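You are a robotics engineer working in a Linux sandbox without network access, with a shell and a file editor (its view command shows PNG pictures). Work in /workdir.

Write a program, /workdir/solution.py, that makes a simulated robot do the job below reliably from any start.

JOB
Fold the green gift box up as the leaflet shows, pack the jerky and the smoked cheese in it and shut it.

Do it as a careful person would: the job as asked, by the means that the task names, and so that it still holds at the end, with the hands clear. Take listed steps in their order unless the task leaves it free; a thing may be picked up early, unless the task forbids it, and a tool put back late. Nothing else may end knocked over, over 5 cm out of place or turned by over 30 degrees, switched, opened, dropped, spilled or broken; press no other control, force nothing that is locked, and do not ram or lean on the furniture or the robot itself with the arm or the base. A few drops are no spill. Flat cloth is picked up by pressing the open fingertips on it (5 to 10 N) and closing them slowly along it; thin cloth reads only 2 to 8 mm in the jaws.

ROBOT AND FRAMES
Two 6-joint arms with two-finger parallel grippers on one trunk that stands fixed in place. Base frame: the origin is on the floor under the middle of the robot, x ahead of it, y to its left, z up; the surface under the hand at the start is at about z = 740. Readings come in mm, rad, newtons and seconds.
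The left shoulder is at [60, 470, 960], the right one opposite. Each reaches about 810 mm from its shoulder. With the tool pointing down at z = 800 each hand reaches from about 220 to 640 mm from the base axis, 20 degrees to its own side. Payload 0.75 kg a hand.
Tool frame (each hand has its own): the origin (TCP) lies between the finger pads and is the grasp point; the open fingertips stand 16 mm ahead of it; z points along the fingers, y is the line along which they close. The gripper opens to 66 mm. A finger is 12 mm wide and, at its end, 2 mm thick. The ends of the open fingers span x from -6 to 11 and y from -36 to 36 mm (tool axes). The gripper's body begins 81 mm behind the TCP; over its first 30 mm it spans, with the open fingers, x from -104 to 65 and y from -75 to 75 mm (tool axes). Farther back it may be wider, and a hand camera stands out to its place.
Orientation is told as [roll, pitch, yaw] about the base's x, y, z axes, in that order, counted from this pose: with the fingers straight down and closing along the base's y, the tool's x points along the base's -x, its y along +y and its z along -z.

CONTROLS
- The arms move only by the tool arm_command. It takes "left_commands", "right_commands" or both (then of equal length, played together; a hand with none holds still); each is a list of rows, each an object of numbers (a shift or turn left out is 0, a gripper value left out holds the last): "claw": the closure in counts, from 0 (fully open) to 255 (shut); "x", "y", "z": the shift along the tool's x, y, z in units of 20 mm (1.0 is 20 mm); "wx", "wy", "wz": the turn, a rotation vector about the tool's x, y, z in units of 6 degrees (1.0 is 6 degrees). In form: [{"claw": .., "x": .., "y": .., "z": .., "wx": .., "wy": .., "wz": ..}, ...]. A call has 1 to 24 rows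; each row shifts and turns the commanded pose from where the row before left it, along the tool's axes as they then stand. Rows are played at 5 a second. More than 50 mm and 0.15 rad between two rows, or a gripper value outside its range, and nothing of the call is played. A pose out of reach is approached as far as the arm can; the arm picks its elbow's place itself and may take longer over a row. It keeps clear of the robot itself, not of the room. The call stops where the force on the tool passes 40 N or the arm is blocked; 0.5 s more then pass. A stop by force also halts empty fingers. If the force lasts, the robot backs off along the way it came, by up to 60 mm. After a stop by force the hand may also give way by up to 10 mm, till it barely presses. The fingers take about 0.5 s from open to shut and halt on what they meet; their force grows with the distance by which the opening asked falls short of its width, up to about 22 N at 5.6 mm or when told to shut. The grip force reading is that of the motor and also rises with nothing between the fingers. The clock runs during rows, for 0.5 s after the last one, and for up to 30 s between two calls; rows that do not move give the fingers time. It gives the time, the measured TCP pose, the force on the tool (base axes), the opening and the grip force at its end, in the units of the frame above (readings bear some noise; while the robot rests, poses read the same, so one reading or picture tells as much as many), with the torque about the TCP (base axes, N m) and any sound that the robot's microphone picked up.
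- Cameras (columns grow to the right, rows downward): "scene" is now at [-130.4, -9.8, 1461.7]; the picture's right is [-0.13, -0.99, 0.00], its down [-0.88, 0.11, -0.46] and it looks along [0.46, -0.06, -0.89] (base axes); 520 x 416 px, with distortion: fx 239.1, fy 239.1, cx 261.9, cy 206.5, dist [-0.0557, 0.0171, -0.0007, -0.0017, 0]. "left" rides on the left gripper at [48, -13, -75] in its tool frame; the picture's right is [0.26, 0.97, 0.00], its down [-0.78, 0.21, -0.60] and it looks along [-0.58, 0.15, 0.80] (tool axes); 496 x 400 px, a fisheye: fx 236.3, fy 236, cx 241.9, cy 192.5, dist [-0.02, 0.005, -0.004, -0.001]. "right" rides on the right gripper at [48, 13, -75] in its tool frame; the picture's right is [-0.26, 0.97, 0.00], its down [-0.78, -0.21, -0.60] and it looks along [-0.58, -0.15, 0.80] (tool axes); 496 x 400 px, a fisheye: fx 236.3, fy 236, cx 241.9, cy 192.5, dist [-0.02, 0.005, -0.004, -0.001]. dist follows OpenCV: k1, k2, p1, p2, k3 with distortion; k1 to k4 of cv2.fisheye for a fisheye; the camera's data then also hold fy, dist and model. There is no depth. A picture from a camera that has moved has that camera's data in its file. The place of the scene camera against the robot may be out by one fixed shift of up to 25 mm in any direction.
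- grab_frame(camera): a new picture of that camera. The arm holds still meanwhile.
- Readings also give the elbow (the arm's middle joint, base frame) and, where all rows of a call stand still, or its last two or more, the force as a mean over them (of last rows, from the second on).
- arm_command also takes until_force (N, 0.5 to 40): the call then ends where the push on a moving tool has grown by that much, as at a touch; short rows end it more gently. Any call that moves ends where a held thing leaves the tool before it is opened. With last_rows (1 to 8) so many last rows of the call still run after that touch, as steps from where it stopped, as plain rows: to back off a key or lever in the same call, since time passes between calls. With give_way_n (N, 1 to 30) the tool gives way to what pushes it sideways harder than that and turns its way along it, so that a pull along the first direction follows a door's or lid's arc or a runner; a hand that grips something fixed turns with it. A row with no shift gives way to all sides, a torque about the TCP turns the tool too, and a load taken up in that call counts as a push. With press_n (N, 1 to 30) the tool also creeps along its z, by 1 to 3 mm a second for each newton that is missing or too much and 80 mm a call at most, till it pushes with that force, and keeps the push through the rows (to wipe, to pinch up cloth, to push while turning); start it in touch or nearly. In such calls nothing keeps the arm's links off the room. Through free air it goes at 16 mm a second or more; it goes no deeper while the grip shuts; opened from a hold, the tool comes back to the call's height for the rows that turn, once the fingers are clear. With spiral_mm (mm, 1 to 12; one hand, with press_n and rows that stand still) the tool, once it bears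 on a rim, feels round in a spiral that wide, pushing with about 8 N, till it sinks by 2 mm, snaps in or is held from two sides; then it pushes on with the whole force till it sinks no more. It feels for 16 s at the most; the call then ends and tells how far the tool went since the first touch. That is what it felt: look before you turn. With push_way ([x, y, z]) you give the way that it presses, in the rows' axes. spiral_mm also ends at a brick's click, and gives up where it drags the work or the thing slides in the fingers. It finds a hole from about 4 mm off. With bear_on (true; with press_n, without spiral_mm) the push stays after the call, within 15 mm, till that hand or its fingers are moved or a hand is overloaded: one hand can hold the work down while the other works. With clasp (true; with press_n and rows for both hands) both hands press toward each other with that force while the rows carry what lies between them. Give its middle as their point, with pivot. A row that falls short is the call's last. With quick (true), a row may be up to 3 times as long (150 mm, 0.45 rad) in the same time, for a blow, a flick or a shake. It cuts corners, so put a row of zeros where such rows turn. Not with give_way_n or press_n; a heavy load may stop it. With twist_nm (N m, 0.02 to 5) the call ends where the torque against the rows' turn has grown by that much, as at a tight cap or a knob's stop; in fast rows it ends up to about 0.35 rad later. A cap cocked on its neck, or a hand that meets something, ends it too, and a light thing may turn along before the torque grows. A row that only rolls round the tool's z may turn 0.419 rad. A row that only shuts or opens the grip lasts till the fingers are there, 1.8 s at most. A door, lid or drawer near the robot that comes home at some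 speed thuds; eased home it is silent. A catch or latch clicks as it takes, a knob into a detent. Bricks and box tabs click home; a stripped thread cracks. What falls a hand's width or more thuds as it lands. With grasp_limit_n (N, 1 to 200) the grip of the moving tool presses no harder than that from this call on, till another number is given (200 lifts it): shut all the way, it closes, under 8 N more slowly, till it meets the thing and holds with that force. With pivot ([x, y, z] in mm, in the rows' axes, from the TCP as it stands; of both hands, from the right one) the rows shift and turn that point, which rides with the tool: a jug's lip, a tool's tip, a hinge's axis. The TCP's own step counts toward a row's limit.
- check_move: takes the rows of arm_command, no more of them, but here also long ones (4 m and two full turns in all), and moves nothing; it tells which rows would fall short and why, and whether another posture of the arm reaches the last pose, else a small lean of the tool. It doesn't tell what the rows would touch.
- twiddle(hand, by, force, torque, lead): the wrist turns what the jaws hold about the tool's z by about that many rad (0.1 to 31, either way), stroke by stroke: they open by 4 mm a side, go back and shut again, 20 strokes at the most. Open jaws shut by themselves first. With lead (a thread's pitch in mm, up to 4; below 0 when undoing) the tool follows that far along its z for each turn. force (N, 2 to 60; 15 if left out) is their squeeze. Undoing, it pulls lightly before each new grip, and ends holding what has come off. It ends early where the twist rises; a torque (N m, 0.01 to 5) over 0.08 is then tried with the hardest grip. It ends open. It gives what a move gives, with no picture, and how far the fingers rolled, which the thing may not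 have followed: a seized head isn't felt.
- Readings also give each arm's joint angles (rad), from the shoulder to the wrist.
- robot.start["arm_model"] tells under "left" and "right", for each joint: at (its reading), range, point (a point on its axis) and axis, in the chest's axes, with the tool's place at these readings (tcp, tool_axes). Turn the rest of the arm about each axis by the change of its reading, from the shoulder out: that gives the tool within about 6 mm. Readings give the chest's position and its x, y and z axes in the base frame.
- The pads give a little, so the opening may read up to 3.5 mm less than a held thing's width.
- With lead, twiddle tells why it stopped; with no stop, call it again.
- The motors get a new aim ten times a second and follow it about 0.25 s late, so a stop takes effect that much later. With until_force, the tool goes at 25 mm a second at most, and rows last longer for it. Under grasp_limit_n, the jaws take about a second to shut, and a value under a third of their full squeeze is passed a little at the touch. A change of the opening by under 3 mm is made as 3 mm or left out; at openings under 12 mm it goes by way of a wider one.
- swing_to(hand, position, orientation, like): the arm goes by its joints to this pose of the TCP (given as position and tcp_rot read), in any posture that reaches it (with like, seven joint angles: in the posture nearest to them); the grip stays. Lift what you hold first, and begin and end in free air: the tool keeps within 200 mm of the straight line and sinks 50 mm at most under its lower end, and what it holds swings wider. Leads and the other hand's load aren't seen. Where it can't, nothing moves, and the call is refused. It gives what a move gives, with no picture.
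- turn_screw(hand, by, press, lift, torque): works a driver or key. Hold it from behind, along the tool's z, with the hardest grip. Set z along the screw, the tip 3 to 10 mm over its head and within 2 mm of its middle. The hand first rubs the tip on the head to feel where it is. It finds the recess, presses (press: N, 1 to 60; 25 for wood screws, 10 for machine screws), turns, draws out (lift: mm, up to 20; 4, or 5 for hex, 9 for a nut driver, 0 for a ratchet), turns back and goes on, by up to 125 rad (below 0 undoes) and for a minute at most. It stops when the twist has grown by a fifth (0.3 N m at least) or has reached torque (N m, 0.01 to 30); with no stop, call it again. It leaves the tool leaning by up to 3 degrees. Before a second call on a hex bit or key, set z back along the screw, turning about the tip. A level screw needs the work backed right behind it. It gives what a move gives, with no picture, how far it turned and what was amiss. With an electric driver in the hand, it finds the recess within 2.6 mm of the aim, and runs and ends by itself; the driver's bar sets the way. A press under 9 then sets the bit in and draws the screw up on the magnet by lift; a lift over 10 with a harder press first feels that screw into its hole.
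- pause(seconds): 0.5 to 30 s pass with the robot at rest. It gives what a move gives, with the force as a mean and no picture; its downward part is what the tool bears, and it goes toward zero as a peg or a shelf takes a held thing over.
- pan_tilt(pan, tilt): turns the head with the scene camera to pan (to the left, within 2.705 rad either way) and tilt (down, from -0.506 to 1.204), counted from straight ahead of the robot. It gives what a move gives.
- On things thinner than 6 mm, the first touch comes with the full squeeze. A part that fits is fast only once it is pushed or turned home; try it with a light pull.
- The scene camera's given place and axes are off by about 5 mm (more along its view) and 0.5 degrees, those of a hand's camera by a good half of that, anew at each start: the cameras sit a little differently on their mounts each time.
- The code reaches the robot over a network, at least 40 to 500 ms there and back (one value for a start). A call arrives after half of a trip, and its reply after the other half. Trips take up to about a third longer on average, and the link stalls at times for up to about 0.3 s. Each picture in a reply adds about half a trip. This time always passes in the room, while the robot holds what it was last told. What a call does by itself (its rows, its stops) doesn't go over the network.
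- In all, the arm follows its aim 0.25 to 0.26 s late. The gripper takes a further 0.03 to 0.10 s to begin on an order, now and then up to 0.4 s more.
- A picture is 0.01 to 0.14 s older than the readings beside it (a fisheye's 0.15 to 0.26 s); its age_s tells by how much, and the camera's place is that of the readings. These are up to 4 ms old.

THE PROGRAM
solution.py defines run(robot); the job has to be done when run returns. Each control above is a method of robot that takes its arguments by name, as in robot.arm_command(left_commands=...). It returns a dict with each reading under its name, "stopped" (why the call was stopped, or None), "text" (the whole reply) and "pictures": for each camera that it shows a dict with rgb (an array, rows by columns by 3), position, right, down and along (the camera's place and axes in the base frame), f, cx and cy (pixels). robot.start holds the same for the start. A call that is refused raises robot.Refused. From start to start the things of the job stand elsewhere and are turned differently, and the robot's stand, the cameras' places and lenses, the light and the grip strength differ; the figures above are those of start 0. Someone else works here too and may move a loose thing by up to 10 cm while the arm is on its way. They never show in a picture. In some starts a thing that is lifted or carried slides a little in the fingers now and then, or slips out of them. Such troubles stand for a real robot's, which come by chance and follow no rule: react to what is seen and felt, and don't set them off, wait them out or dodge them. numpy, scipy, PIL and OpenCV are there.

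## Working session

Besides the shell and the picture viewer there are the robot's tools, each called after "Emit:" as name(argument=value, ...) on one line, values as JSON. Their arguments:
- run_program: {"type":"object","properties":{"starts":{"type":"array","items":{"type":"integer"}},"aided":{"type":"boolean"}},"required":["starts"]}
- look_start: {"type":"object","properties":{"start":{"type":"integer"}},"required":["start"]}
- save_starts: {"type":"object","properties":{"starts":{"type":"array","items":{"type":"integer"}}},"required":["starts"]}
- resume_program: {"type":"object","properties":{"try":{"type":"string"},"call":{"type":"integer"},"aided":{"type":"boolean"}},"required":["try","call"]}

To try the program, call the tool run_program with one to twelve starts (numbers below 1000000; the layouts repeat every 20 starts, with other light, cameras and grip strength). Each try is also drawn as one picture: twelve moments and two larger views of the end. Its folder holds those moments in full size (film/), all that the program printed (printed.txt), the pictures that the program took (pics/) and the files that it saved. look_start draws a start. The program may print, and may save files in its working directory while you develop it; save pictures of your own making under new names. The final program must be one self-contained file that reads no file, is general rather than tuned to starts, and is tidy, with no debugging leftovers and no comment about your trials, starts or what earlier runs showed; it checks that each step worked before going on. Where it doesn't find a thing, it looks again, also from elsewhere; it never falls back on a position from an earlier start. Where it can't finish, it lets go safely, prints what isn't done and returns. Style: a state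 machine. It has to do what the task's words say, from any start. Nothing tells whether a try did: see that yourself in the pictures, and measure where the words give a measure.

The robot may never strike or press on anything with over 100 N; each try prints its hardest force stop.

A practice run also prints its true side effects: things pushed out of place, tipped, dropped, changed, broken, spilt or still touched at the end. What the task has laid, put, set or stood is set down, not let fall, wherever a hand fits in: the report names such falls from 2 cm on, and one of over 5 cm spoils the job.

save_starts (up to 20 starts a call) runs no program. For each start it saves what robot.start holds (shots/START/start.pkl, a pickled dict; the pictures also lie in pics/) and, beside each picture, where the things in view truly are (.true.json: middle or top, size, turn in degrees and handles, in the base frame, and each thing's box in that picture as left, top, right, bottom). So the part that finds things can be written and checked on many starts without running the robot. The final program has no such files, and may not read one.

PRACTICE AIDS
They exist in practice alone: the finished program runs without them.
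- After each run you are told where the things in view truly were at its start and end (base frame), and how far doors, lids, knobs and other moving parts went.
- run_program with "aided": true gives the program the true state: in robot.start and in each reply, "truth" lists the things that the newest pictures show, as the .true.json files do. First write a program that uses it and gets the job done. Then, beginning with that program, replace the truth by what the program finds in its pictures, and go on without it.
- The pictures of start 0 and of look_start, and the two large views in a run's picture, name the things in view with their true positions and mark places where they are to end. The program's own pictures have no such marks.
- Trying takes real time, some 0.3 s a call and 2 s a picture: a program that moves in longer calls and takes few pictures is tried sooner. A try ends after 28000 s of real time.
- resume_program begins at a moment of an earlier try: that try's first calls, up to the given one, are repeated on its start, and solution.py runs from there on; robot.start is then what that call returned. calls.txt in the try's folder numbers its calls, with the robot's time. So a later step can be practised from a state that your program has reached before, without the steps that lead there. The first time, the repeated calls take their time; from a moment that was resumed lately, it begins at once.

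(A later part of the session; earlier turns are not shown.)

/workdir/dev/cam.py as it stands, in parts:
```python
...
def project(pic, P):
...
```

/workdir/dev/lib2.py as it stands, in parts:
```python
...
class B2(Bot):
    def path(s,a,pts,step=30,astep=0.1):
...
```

```bash
cd /workdir; for r in 031 032 043 044 046 047; do echo "=== $r"; grep -v '^MARK' runs/${r}_start0/printed.txt | grep -v '^{' | sed 's/ e\[[^]]*\]//g; s/  */ /g' | cut -c1-170 | awk 'NR%2==0' | head -24; done
```

```text
=== 031
 5 drag l tip[ -3.1 208. 2.4] F[ 4 -6 7] o0 r tip[ -1. -110.3 6.4] F[ -4 -16 16] o0 box[ 4 -11 2] y0 t0 
 12 press l tip[ 0.8 -168.1 2. ] F[ 0 -1 16] o66 box[0 0 2] y0 t0 
 14 roll l tip[ 0.7 -159.7 17.4] F[ 6 -8 15] o54 box[0 0 2] y0 t0 T=13 I=21
 18 press l tip[ -0.1 -167.8 1.8] F[-3 5 18] o65 box[0 0 2] y0 t0 I=4
 20 roll l tip[ -0.5 -155.3 21.4] F[ 0 0 21] o52 box[1 1 2] y-1 t0 T=7 I=45
 29 hold r tip[ -1.5 -64.2 5.3] F[ 4 6 17] o0 box[0 1 1] y-1 t0 I=18
 33 close l tip[109.1 49.4 1. ] F[ 4 -3 18] o58 box[ 0 -1 1] y-1 t0 I=18
 36 open l tip[113.3 50.5 10. ] F[-8 6 3] o66 box[-2 -1 1] y0 t0 Rs=9 I=18
 39 close l tip[108.2 49.5 1.2] F[ 2 -1 19] o54 box[-2 -1 1] y0 t0 Rs=9 I=18
 42 open l tip[112.5 50.9 9.2] F[-9 5 3] o66 box[-2 -1 1] y0 t0 Rs=19 I=18
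 44 at 147 r45 l tip[16.6 48. 27.3] F[ 5 0 14] o66 box[-3 -1 1] y1 t0 Rs=141 RFe=-12 RBe=-12 I=18
 46 at 153 r45 l tip[13.7 47.7 23.1] F[ 3 2 18] o66 box[-3 -1 1] y1 t0 Rs=149 RFe=-34 RBe=-34 I=18
 48 back l tip[68.5 51.2 67.8] F[-1 0 -6] o66 box[-3 -1 1] y1 t0 Rs=90 RFe=-33 RBe=-33 I=18
 56 carry l tip[85.6 31.7 26.1] F[-8 6 4] o2 box[0 0 2] y0 t0 Rs=90 RFe=-31 RBe=-33 I=18
 64 hold r tip[ -1.4 -64.9 5.2] F[ 6 7 16] o0 box[0 0 1] y0 t0 Rs=90 RFe=-30 RBe=-33 I=18
 68 close l tip[-110.9 49.7 1.8] F[-1 2 15] o60 box[-1 0 1] y0 t0 Rs=90 RFe=-30 RBe=-33 I=18
 71 open l tip[-114.7 50. 9.4] F[ 5 -5 -6] o66 box[-1 0 1] y0 t0 Ls=9 Rs=90 RFe=-30 RBe=-33 I=18
 74 close l tip[-111.2 50.9 1.7] F[-2 4 17] o58 box[-1 0 1] y0 t0 Ls=9 Rs=90 RFe=-30 RBe=-33 I=18
 77 open l tip[-114.6 50. 9.9] F[ 4 -5 -5] o66 box[-1 -1 1] y0 t0 Ls=22 Rs=90 RFe=-30 RBe=-33 I=18
 79 at 148 r44 l tip[-17.5 47.8 26.2] F[-11 3 15] o66 box[ 4 -3 1] y-3 t0 Ls=142 Rs=89 LFe=-14 RFe=-30 LBe=-14 RBe=-32 I=18
 81 at 154 r44 l tip[-15. 47.9 22.4] F[-9 2 14] o66 box[ 4 -3 1] y-3 t0 Ls=149 Rs=89 LFe=-38 RFe=-30 LBe=-38 RBe=-32 I=18
 88 pinch l tip[-89.7 30. 26.9] F[0 0 3] o2 box[-2 0 1] y-3 t0 Ls=90 Rs=89 LFe=-16 RFe=-30 LBe=-16 RBe=-32 I=18
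 92 off l tip[-88.8 28.6 77.8] F[ 0 0 -6] o66 box[-1 -1 2] y0 t0 Ls=86 Rs=89 LFe=-16 RFe=-30 LBe=-16 RBe=-32 I=18
=== 032
 98 ear l tip[ 97.6 -109.6 29.2] F[ 1 -1 3] o52 box[0 0 3] y0 t1 Ls=85 Rs=89 LFe=-16 RFe=-30 LBe=-16 RBe=-32 F=-2 T=-5 I=6
102 turn l tip[ 68.8 -51.2 31.1] F[-8 5 2] o4 box[-1 -1 9] y0 t1 Ls=85 Rs=84 LFe=-16 RFe=145 LBe=-16 RBe=-32 F=-4 T=-4 I=9 B=-2
107 ear l tip[ 96.8 111.4 30.9] F[0 0 3] o50 box[0 0 6] y0 t0 Ls=85 Rs=87 LFe=-16 RFe=84 LBe=-16 RBe=-32 F=-4 T=-4 I=8
111 turn l tip[69.8 50.7 31.7] F[-7 8 3] o3 box[1 0 5] y0 t1 Ls=85 Rs=87 LFe=-16 RFe=84 LBe=-16 RBe=148 T=-4 I=6
120 hold r tip[ 66.5 -177.9 3.8] F[-1 -1 15] o0 box[0 0 3] y0 t1 Ls=85 Rs=88 LFe=-16 RFe=84 LBe=-16 RBe=85 F=-2 T=-4 I=6
123 pinch l tip[ -98.8 -108.8 30.2] F[-1 3 2] o2 box[0 0 4] y0 t0 Ls=87 Rs=88 LFe=-22 RFe=84 LBe=-16 RBe=85 T=-4 I=6
129 off l tip[-53.7 -80.3 75.6] F[ 1 0 -6] o40 box[0 0 4] y0 t0 Ls=86 Rs=88 LFe=84 RFe=84 LBe=-16 RBe=85 F=-2 T=-4 I=6
132 pinch l tip[-101. 111.6 31. ] F[0 0 2] o2 box[1 0 3] y0 t0 Ls=89 Rs=88 LFe=84 RFe=84 LBe=-20 RBe=85 F=-2 T=-4 I=6
138 off l tip[-52.2 77.6 74.3] F[-1 -1 -6] o40 box[0 0 3] y0 t1 Ls=86 Rs=88 LFe=84 RFe=84 LBe=86 RBe=85 F=-2 T=-4 I=6
=== 043
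151 ramp r tip[ -1.2 -141.2 53.6] F[ 1 -1 -6] o26 box[1 0 1] y0 t0 Ls=86 Rs=88 LFe=84 RFe=84 F=21 T=6 I=27
153 down r tip[ -0.3 -159.5 17.3] F[-5 -7 17] o3 box[1 0 1] y0 t0 Ls=86 Rs=88 LFe=84 RFe=84 I=36
157 hoist r tip[ 0.7 -99. 83.5] F[ -7 -21 0] o2 box[1 0 1] y0 t0 Ls=85 Rs=87 LFe=86 RFe=87 F=68 I=31
160 pre r tip[ 2.7 -164.7 48.5] F[-4 -5 4] o46 box[1 0 1] y0 t0 Ls=85 Rs=87 LFe=84 RFe=84 F=33 I=53
162 land r tip[ -1. -70.4 51. ] F[ -4 -10 5] o43 box[1 0 1] y0 t0 Ls=84 Rs=86 LFe=89 RFe=89 F=86 T=7 I=86
164 over r tip[ -3.4 -64.1 28.3] F[ -5 -10 7] o38 box[1 0 1] y0 t0 Ls=84 Rs=86 LFe=90 RFe=90 F=90 T=12 I=120
166 over r tip[ -3.1 -70.5 22.8] F[ -5 -13 12] o21 box[1 0 1] y0 t0 Ls=87 Rs=87 LFe=90 RFe=90 F=90 T=35 I=124
168 push r tip[ -2.9 -76.2 18.2] F[ 1 4 21] o8 box[1 0 1] y0 t0 Ls=88 Rs=88 LFe=90 RFe=90 F=90 T=59 I=120
170 open r tip[ -0.7 -72.4 23. ] F[-5 -9 -1] o41 box[1 0 1] y0 t0 Ls=88 Rs=88 LFe=89 RFe=89 F=88 T=46 I=103
=== 044
162 over r tip[ 62.1 -69.5 31.5] F[ -9 -14 13] o22 box[1 0 1] y0 t0 Ls=86 Rs=86 LFe=90 RFe=90 F=90 T=30 I=120
167 carried r tip[ 63.9 -74.2 25.8] F[ 7 13 2] o8 box[3 1 2] y0 t1 Ls=88 Rs=88 LFe=90 RFe=90 F=90 T=60 I=120
171 above l tip[-71.6 -76.5 68.3] F[-5 13 2] o0 r tip[ 63.4 -74.8 19.7] F[1 1 2] o8 box[1 1 2] y0 t0 Ls=88 Rs=88 LFe=90 RFe=90 F=90 T=60 I=120
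173 press l tip[-71.4 -77.1 59.8] F[ 0 -1 16] o0 r tip[ 63.6 -75. 19.6] F[1 1 2] o8 box[1 1 2] y0 t1 Ls=88 Rs=88 LFe=90 RFe=90 F=90 T=61 I=119
175 press l tip[-71.5 -77.2 59.5] F[-2 5 27] o0 r tip[ 63.6 -76.2 19.4] F[-11 -13 0] o8 box[1 0 2] y0 t0 Ls=88 Rs=88 LFe=90 RFe=90 F=90 T=62 I=117
177 press l tip[-71.5 -76.6 57.8] F[ 1 -3 37] o0 r tip[ 63.7 -76.6 19.3] F[ -9 -10 1] o9 box[1 0 2] y0 t0 Ls=89 Rs=89 LFe=90 RFe=90 F=90 T=81 I=99 heard: click, click
180 off l tip[-71.2 -76.4 81.3] F[ 0 0 -4] o0 r tip[ 63.5 -78.7 20.2] F[12 14 -4] o24 box[1 0 2] y0 t0 Ls=89 Rs=89 LFe=90 RFe=90 F=90 T=88 I=91
=== 046
200 pinch l tip[-119.4 210.5 101.2] F[-4 3 4] o2 box[0 0 1] y0 t0 B=38
202 regrip l tip[-94.6 190.8 126.9] F[-4 3 1] o2 box[0 1 1] y0 t0 B=38 Lw=70
206 turn l tip[-54.2 204.3 112.4] F[-7 2 1] o3 r tip[ 10.6 -74.4 16. ] F[-2 -5 19] o8 box[0 1 2] y0 t0 B=40 Lid=-5 Lw=148 Fl=-38
211 wing l tip[114.1 207.6 99.7] F[-7 2 3] o40 box[0 0 1] y0 t0 B=38 Lw=87? Fl=-19
213 turn l tip[ 90.8 188.1 126.7] F[-8 0 1] o2 box[0 0 2] y0 t0 B=40 Lid=-2 Lw=87? Rw=71 Fl=-19
215 turn l tip[ 59. 201.3 122.1] F[ 9 -3 0] o2 box[-1 1 1] y1 t0 B=40 Lw=87 Rw=139 Fl=-27
220 open l tip[ 80.4 206.1 175.5] F[ 0 -1 -4] o24 box[0 0 1] y0 t0 B=38 Lid=-2 Lw=87? Rw=86
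=== 047
225 pinch l tip[ -2.8 258.8 127. ] F[1 1 2] o2 box[0 0 1] y0 t0 B=38? Lid=-2 Lw=87 Rw=86 Fl=-4
229 open l tip[ -1.8 232.4 182.8] F[ 0 0 -4] o24 box[0 0 1] y0 t0 B=38? Lw=87 Rw=86 Fl=68
237 grip r tip[ 121.5 -217.5 5.9] F[1 1 3] o44 box[0 0 1] y0 t0 B=30? Lw=87 Rw=86 Fl=68
242 set r tip[31.1 -1.2 8.2] F[3 4 5] o44 box[0 0 1] y0 t0 B=30 Lw=87? Rw=86? Fl=68
246 food r tip[ 36.3 -305.1 7.5] F[2 0 3] o66 box[0 0 1] y0 t0 B=30? Lw=87 Rw=86 Fl=68
248 lifted r tip[ 34.1 -305.3 94.5] F[-1 -1 -7] o50 box[0 0 1] y0 t0 B=30? Lw=87 Rw=86 Fl=68
254 out r tip[-30.4 -0.3 101. ] F[ 0 -1 -5] o59 box[0 0 1] y0 t0 B=30 Lw=87 Rw=86? Fl=68
261 under l tip[ -2.2 227.9 54.1] F[-5 2 6] o66 box[0 0 1] y0 t0 B=37 Lw=87 Rw=86 Fl=68
263 lean l tip[-2.6 97.7 96.4] F[-4 5 3] o66 r tip[ -4.8 -69.1 46.7] F[ 5 5 -4] o26 box[-2 0 1] y0 t0 B=90 Lid=9 Lw=87 Rw=86 Fl=68?
266 wings l tip[ 0.4 66.3 84.7] F[-8 16 15] o66 r tip[ 0.5 -75.8 45.5] F[ 5 0 -6] o25 box[ 3 -4 1] y0 t0 B=90 Lid=39 Lw=87 Rw=86 Fl=67
271 at flap l tip[-3.4 57. 57. ] F[-3 4 5] o66 r tip[ 0.3 -81.5 95.9] F[-6 -6 5] o0 box[ 3 -5 1] y0 t0 B=90 Lid=67 Lw=87 Rw=87 Fl=70
274 in l tip[-5.7 52.2 51.9] F[-4 9 10] o66 r tip[-12.5 -54.4 70.1] F[2 0 3] o0 box[ 2 -5 1] y0 t0 B=89 Lid=76 Lw=88 Rw=88 Fl=134
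277 shut l tip[-6.7 53.5 34.6] F[-5 5 14] o66 box[ 2 -5 1] y0 t0 B=89 Lid=94 Lw=88 Rw=88 Fl=86
282 press l tip[-6.5 52.7 34.8] F[-3 3 13] o66 r tip[ -5.1 -65.7 50. ] F[-1 -1 13] o0 box[ 2 -5 1] y0 t0 B=90 Lid=93 Lw=88 Rw=88 Fl=88
287 off r tip[ -0.4 -60.6 106.2] F[-1 -1 -6] o0 box[ 2 -5 1] y0 t0 B=89 Lid=93 Lw=88 Rw=88 Fl=87
```

```bash
cd /workdir; python3 - <<'E'
import cv2,numpy as np,glob,json,pickle,sys
sys.path.insert(0,'dev'); from cam import project
ims=[]
for s in range(20):
    st=pickle.load(open(f'shots/{s}/start.pkl','rb'))
    for cam in('right',):
        pic=st['pictures'][cam]; T=json.load(open(glob.glob(f'shots/{s}/pics/*{cam}.true.json')[0]))['things']
        for t in T:
            if t['name'] in('jerky','smoked cheese'):
                b=t['box']; u,v=(b[0]+b[2])//2,(b[1]+b[3])//2
                im=cv2.getRectSubPix(pic['rgb'],(120,120),(u,v))[...,::-1]; im=cv2.resize(im,None,fx=1.5,fy=1.5); cv2.putText(im,str(s),(3,15),0,.5,(0,0,255),1); ims.append(im)
ims=ims[:24]
while len(ims)%8: ims.append(ims[0]*0)
top=np.vstack([np.hstack(ims[i:i+8]) for i in range(0,len(ims),8)])
b=np.hstack([cv2.resize(cv2.imread(f),(480,387)) for f in ('runs/047_start0/pics/291_right.png','runs/047_start0/pics/302_right.png','runs/048_start0/pics/359_right.png')])
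cv2.imwrite('v.png',np.vstack([top,b]))
print(st.keys()); print({k:v for k,v in st['pictures']['left'].items() if k!='rgb'})
E
```

```text
Traceback (most recent call last):
  File "<stdin>", line 10, in <module>
KeyError: 'box'
```

View /workdir/v.png

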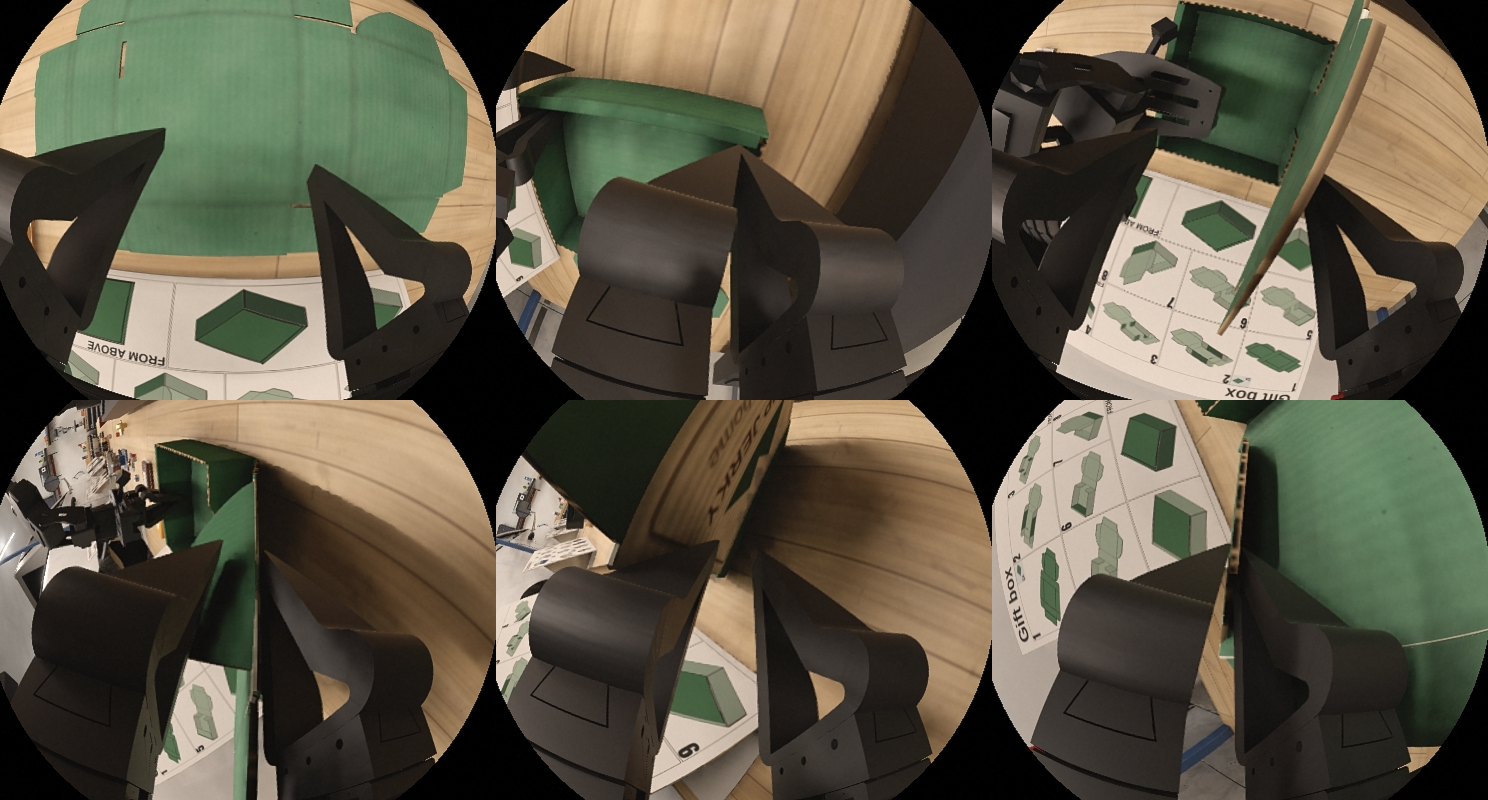

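```bash
cd /workdir; python3 - <<'E'
import cv2,numpy as np,glob,json,pickle,sys
sys.path.insert(0,'dev'); from cam import project
ims=[]
for s in range(20):
    st=pickle.load(open(f'shots/{s}/start.pkl','rb'))
    for cam in('right',):
        pic=st['pictures'][cam]; T=json.load(open(glob.glob(f'shots/{s}/pics/*{cam}.true.json')[0]))['things']
        for t in T:
            if t['name'] in('jerky','smoked cheese'):
                u,v=project(pic,t['centre'])
                im=cv2.getRectSubPix(pic['rgb'],(120,120),(float(u),float(v)))[...,::-1]; im=cv2.resize(im,None,fx=1.5,fy=1.5); cv2.putText(im,str(s),(3,15),0,.5,(0,0,255),1); ims.append(im)
ims=ims[:16]
while len(ims)%8: ims.append(ims[0]*0)
top=np.vstack([np.hstack(ims[i:i+8]) for i in range(0,len(ims),8)])
b=np.hstack([cv2.resize(cv2.imread(f),(480,387)) for f in ('runs/047_start0/pics/291_right.png','runs/047_start0/pics/302_right.png','runs/048_start0/pics/359_right.png')])
cv2.imwrite('v.png',np.vstack([top,b]))
print(st.keys()); print({k:v for k,v in st['pictures']['left'].items() if k!='rgb'})
E
```

```text
dict_keys(['stopped', 'text', 'clock', 'left_position', 'left_tcp_rot', 'left_ft_force', 'left_wrist_torque', 'left_opening', 'left_grip_force', 'left_joint angles', 'left_elbow', 'right_position', 'right_tcp_rot', 'right_ft_force', 'right_wrist_torque', 'right_opening', 'right_grip_force', 'right_joint angles', 'right_elbow', 'chest position', 'chest axes', 'head pan, tilt', 'pictures', 'arm_model'])
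{'position': array([ 325.5,  175.1, 1066.8]), 'right': array([-0.2513,  0.9678,  0.0164]), 'down': array([0.7851, 0.1938, 0.5882]), 'along': array([ 0.5661,  0.1607, -0.8085]), 'f': 236.3, 'cx': 241.9, 'cy': 192.5, 'fy': 236.0, 'dist': array([-0.02 ,  0.005, -0.004, -0.001]), 'model': 'fisheye', 'age_s': 0.165}
```

View /workdir/v.png

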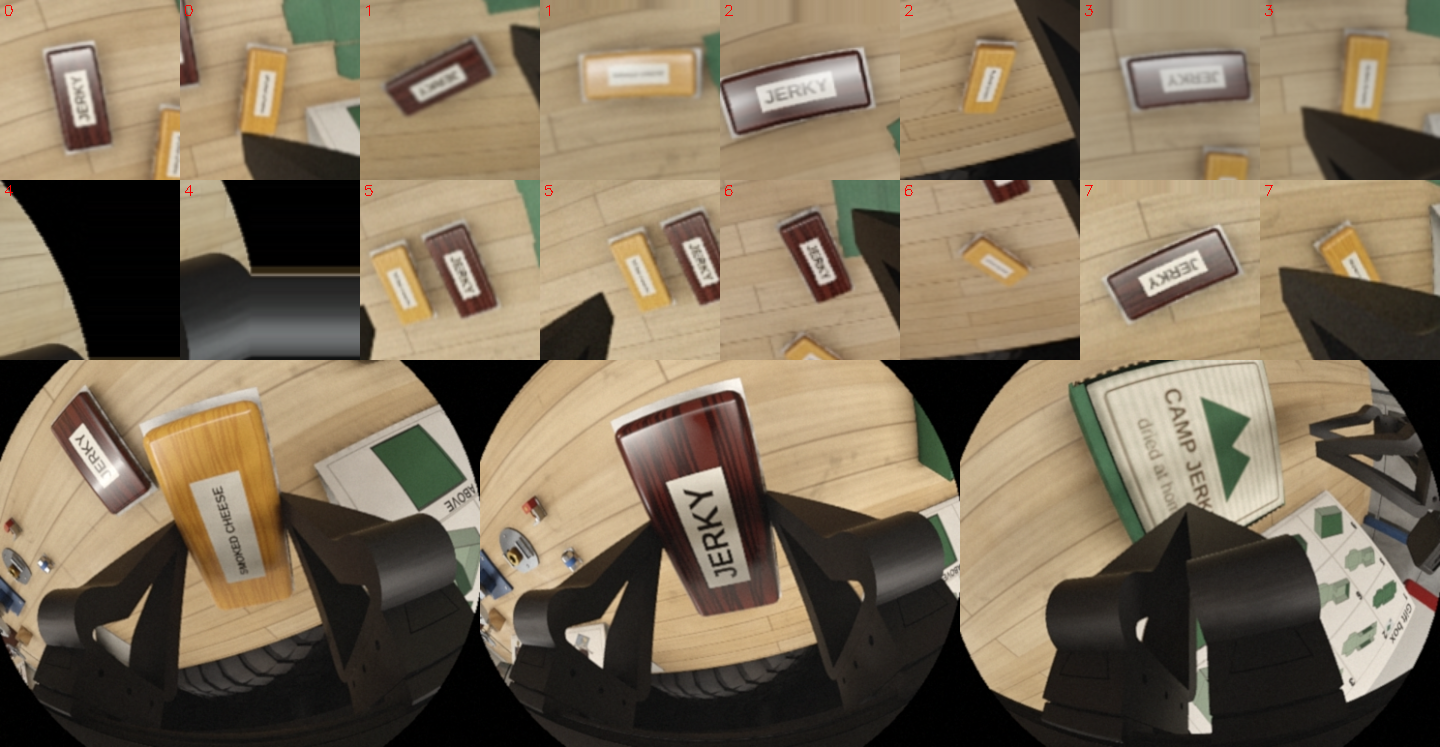

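```bash
cd /workdir; python3 - <<'E'
import glob,json
for s in range(20):
    T={}
    for f in glob.glob(f'shots/{s}/pics/*.true.json'):
        for t in json.load(open(f))['things']: T[t['name']]=t
    g=lambda n:(T[n]['centre'][:2]+[T[n]['yaw']]) if n in T else None
    print(s,*[[int(v) for v in g(n)] if g(n) else None for n in('green gift box','gift box leaflet','jerky','smoked cheese')], T.get('gift box leaflet',{}).get('size') if s<2 else '')
E
python3 -c "
import pickle
st=pickle.load(open('/workdir/shots/0/start.pkl','rb')); m=st['arm_model']['right']
for k in m: print(k,m[k])
"
```

```text
0 [338, 16, 1] None [381, -315, 174] [466, -228, 161] None
1 [339, 35, 9] None [518, -200, -66] [321, -227, 83] None
2 [382, 94, 20] None [320, -180, 87] [598, -156, 160] 
3 [334, 18, -8] None [313, -262, -88] [438, -240, 173] 
4 [378, 199, -2] None [394, -148, -162] [546, -33, -76] 
5 [329, 157, 3] [695, 254, -96] [382, -124, 7] [379, -197, -177] 
6 [393, 84, 1] None [466, -140, 14] [627, -161, -142] 
7 [329, 76, 6] None [423, -313, -79] [565, -160, -154] 
8 [442, -16, 12] None [332, -260, 179] [609, -287, -98] 
9 [357, 15, -20] [654, 34, -93] [308, -310, -88] [414, -237, -37] 
10 [362, 168, -1] None [419, -137, 114] [544, -160, -41] 
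11 [418, 87, -4] None [390, -183, 19] [534, -140, 24] 
12 [387, 146, 29] None [523, -157, 108] [369, -165, 170] 
13 [321, 39, -23] None [266, -216, -43] [485, -276, 18] 
14 [298, -4, 5] None [436, -297, 106] [262, -292, 80] 
15 [317, 232, 26] None [321, -73, 23] [520, -81, 135] 
16 [408, 60, 33] None [283, -248, 110] [600, -241, 132] 
17 [436, 96, 32] None [370, -135, -71] [512, -261, 23] 
18 [335, 45, -9] None [395, -370, 150] [558, -249, -68] 
19 [422, 92, 7] None [462, -203, -70] [619, -72, 5] 
at [0.33301, -0.00314, 0.0, 1.6057, 0.0007, 1.55753, 0.32987]
range [[-3.05433, 3.05433], [-1.81514, 1.22173], [0.0, 0.0], [0.03491, 3.10669], [-3.05433, 3.05433], [-1.8326, 2.19911], [-3.05433, 3.05433]]
point [[60.0, -470.0, -48.0], [60.0, -470.0, 0.0], [60.0, -470.0, 0.0], [115.4, -450.9, 300.2], [304.3, -385.5, 293.9], [398.7, -352.9, 290.7], [396.9, -353.4, 186.0]]
axis [[0.0, 0.0, 1.0], [-0.3268, 0.9451, 0.0], [0.0, 0.0, 0.0], [-0.3268, 0.9451, 0.0], [0.9446, 0.3267, -0.0317], [-0.3268, 0.9451, 0.0008], [-0.0177, -0.0053, -0.9998]]
slides [False, False, False, False, False, False, False]
tcp [395.3, -353.9, 91.0]
tool_axes [[-0.9999, -0.0023, 0.0169], [-0.0024, 1.0, -0.0053], [-0.0169, -0.0053, -0.9998]]
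```

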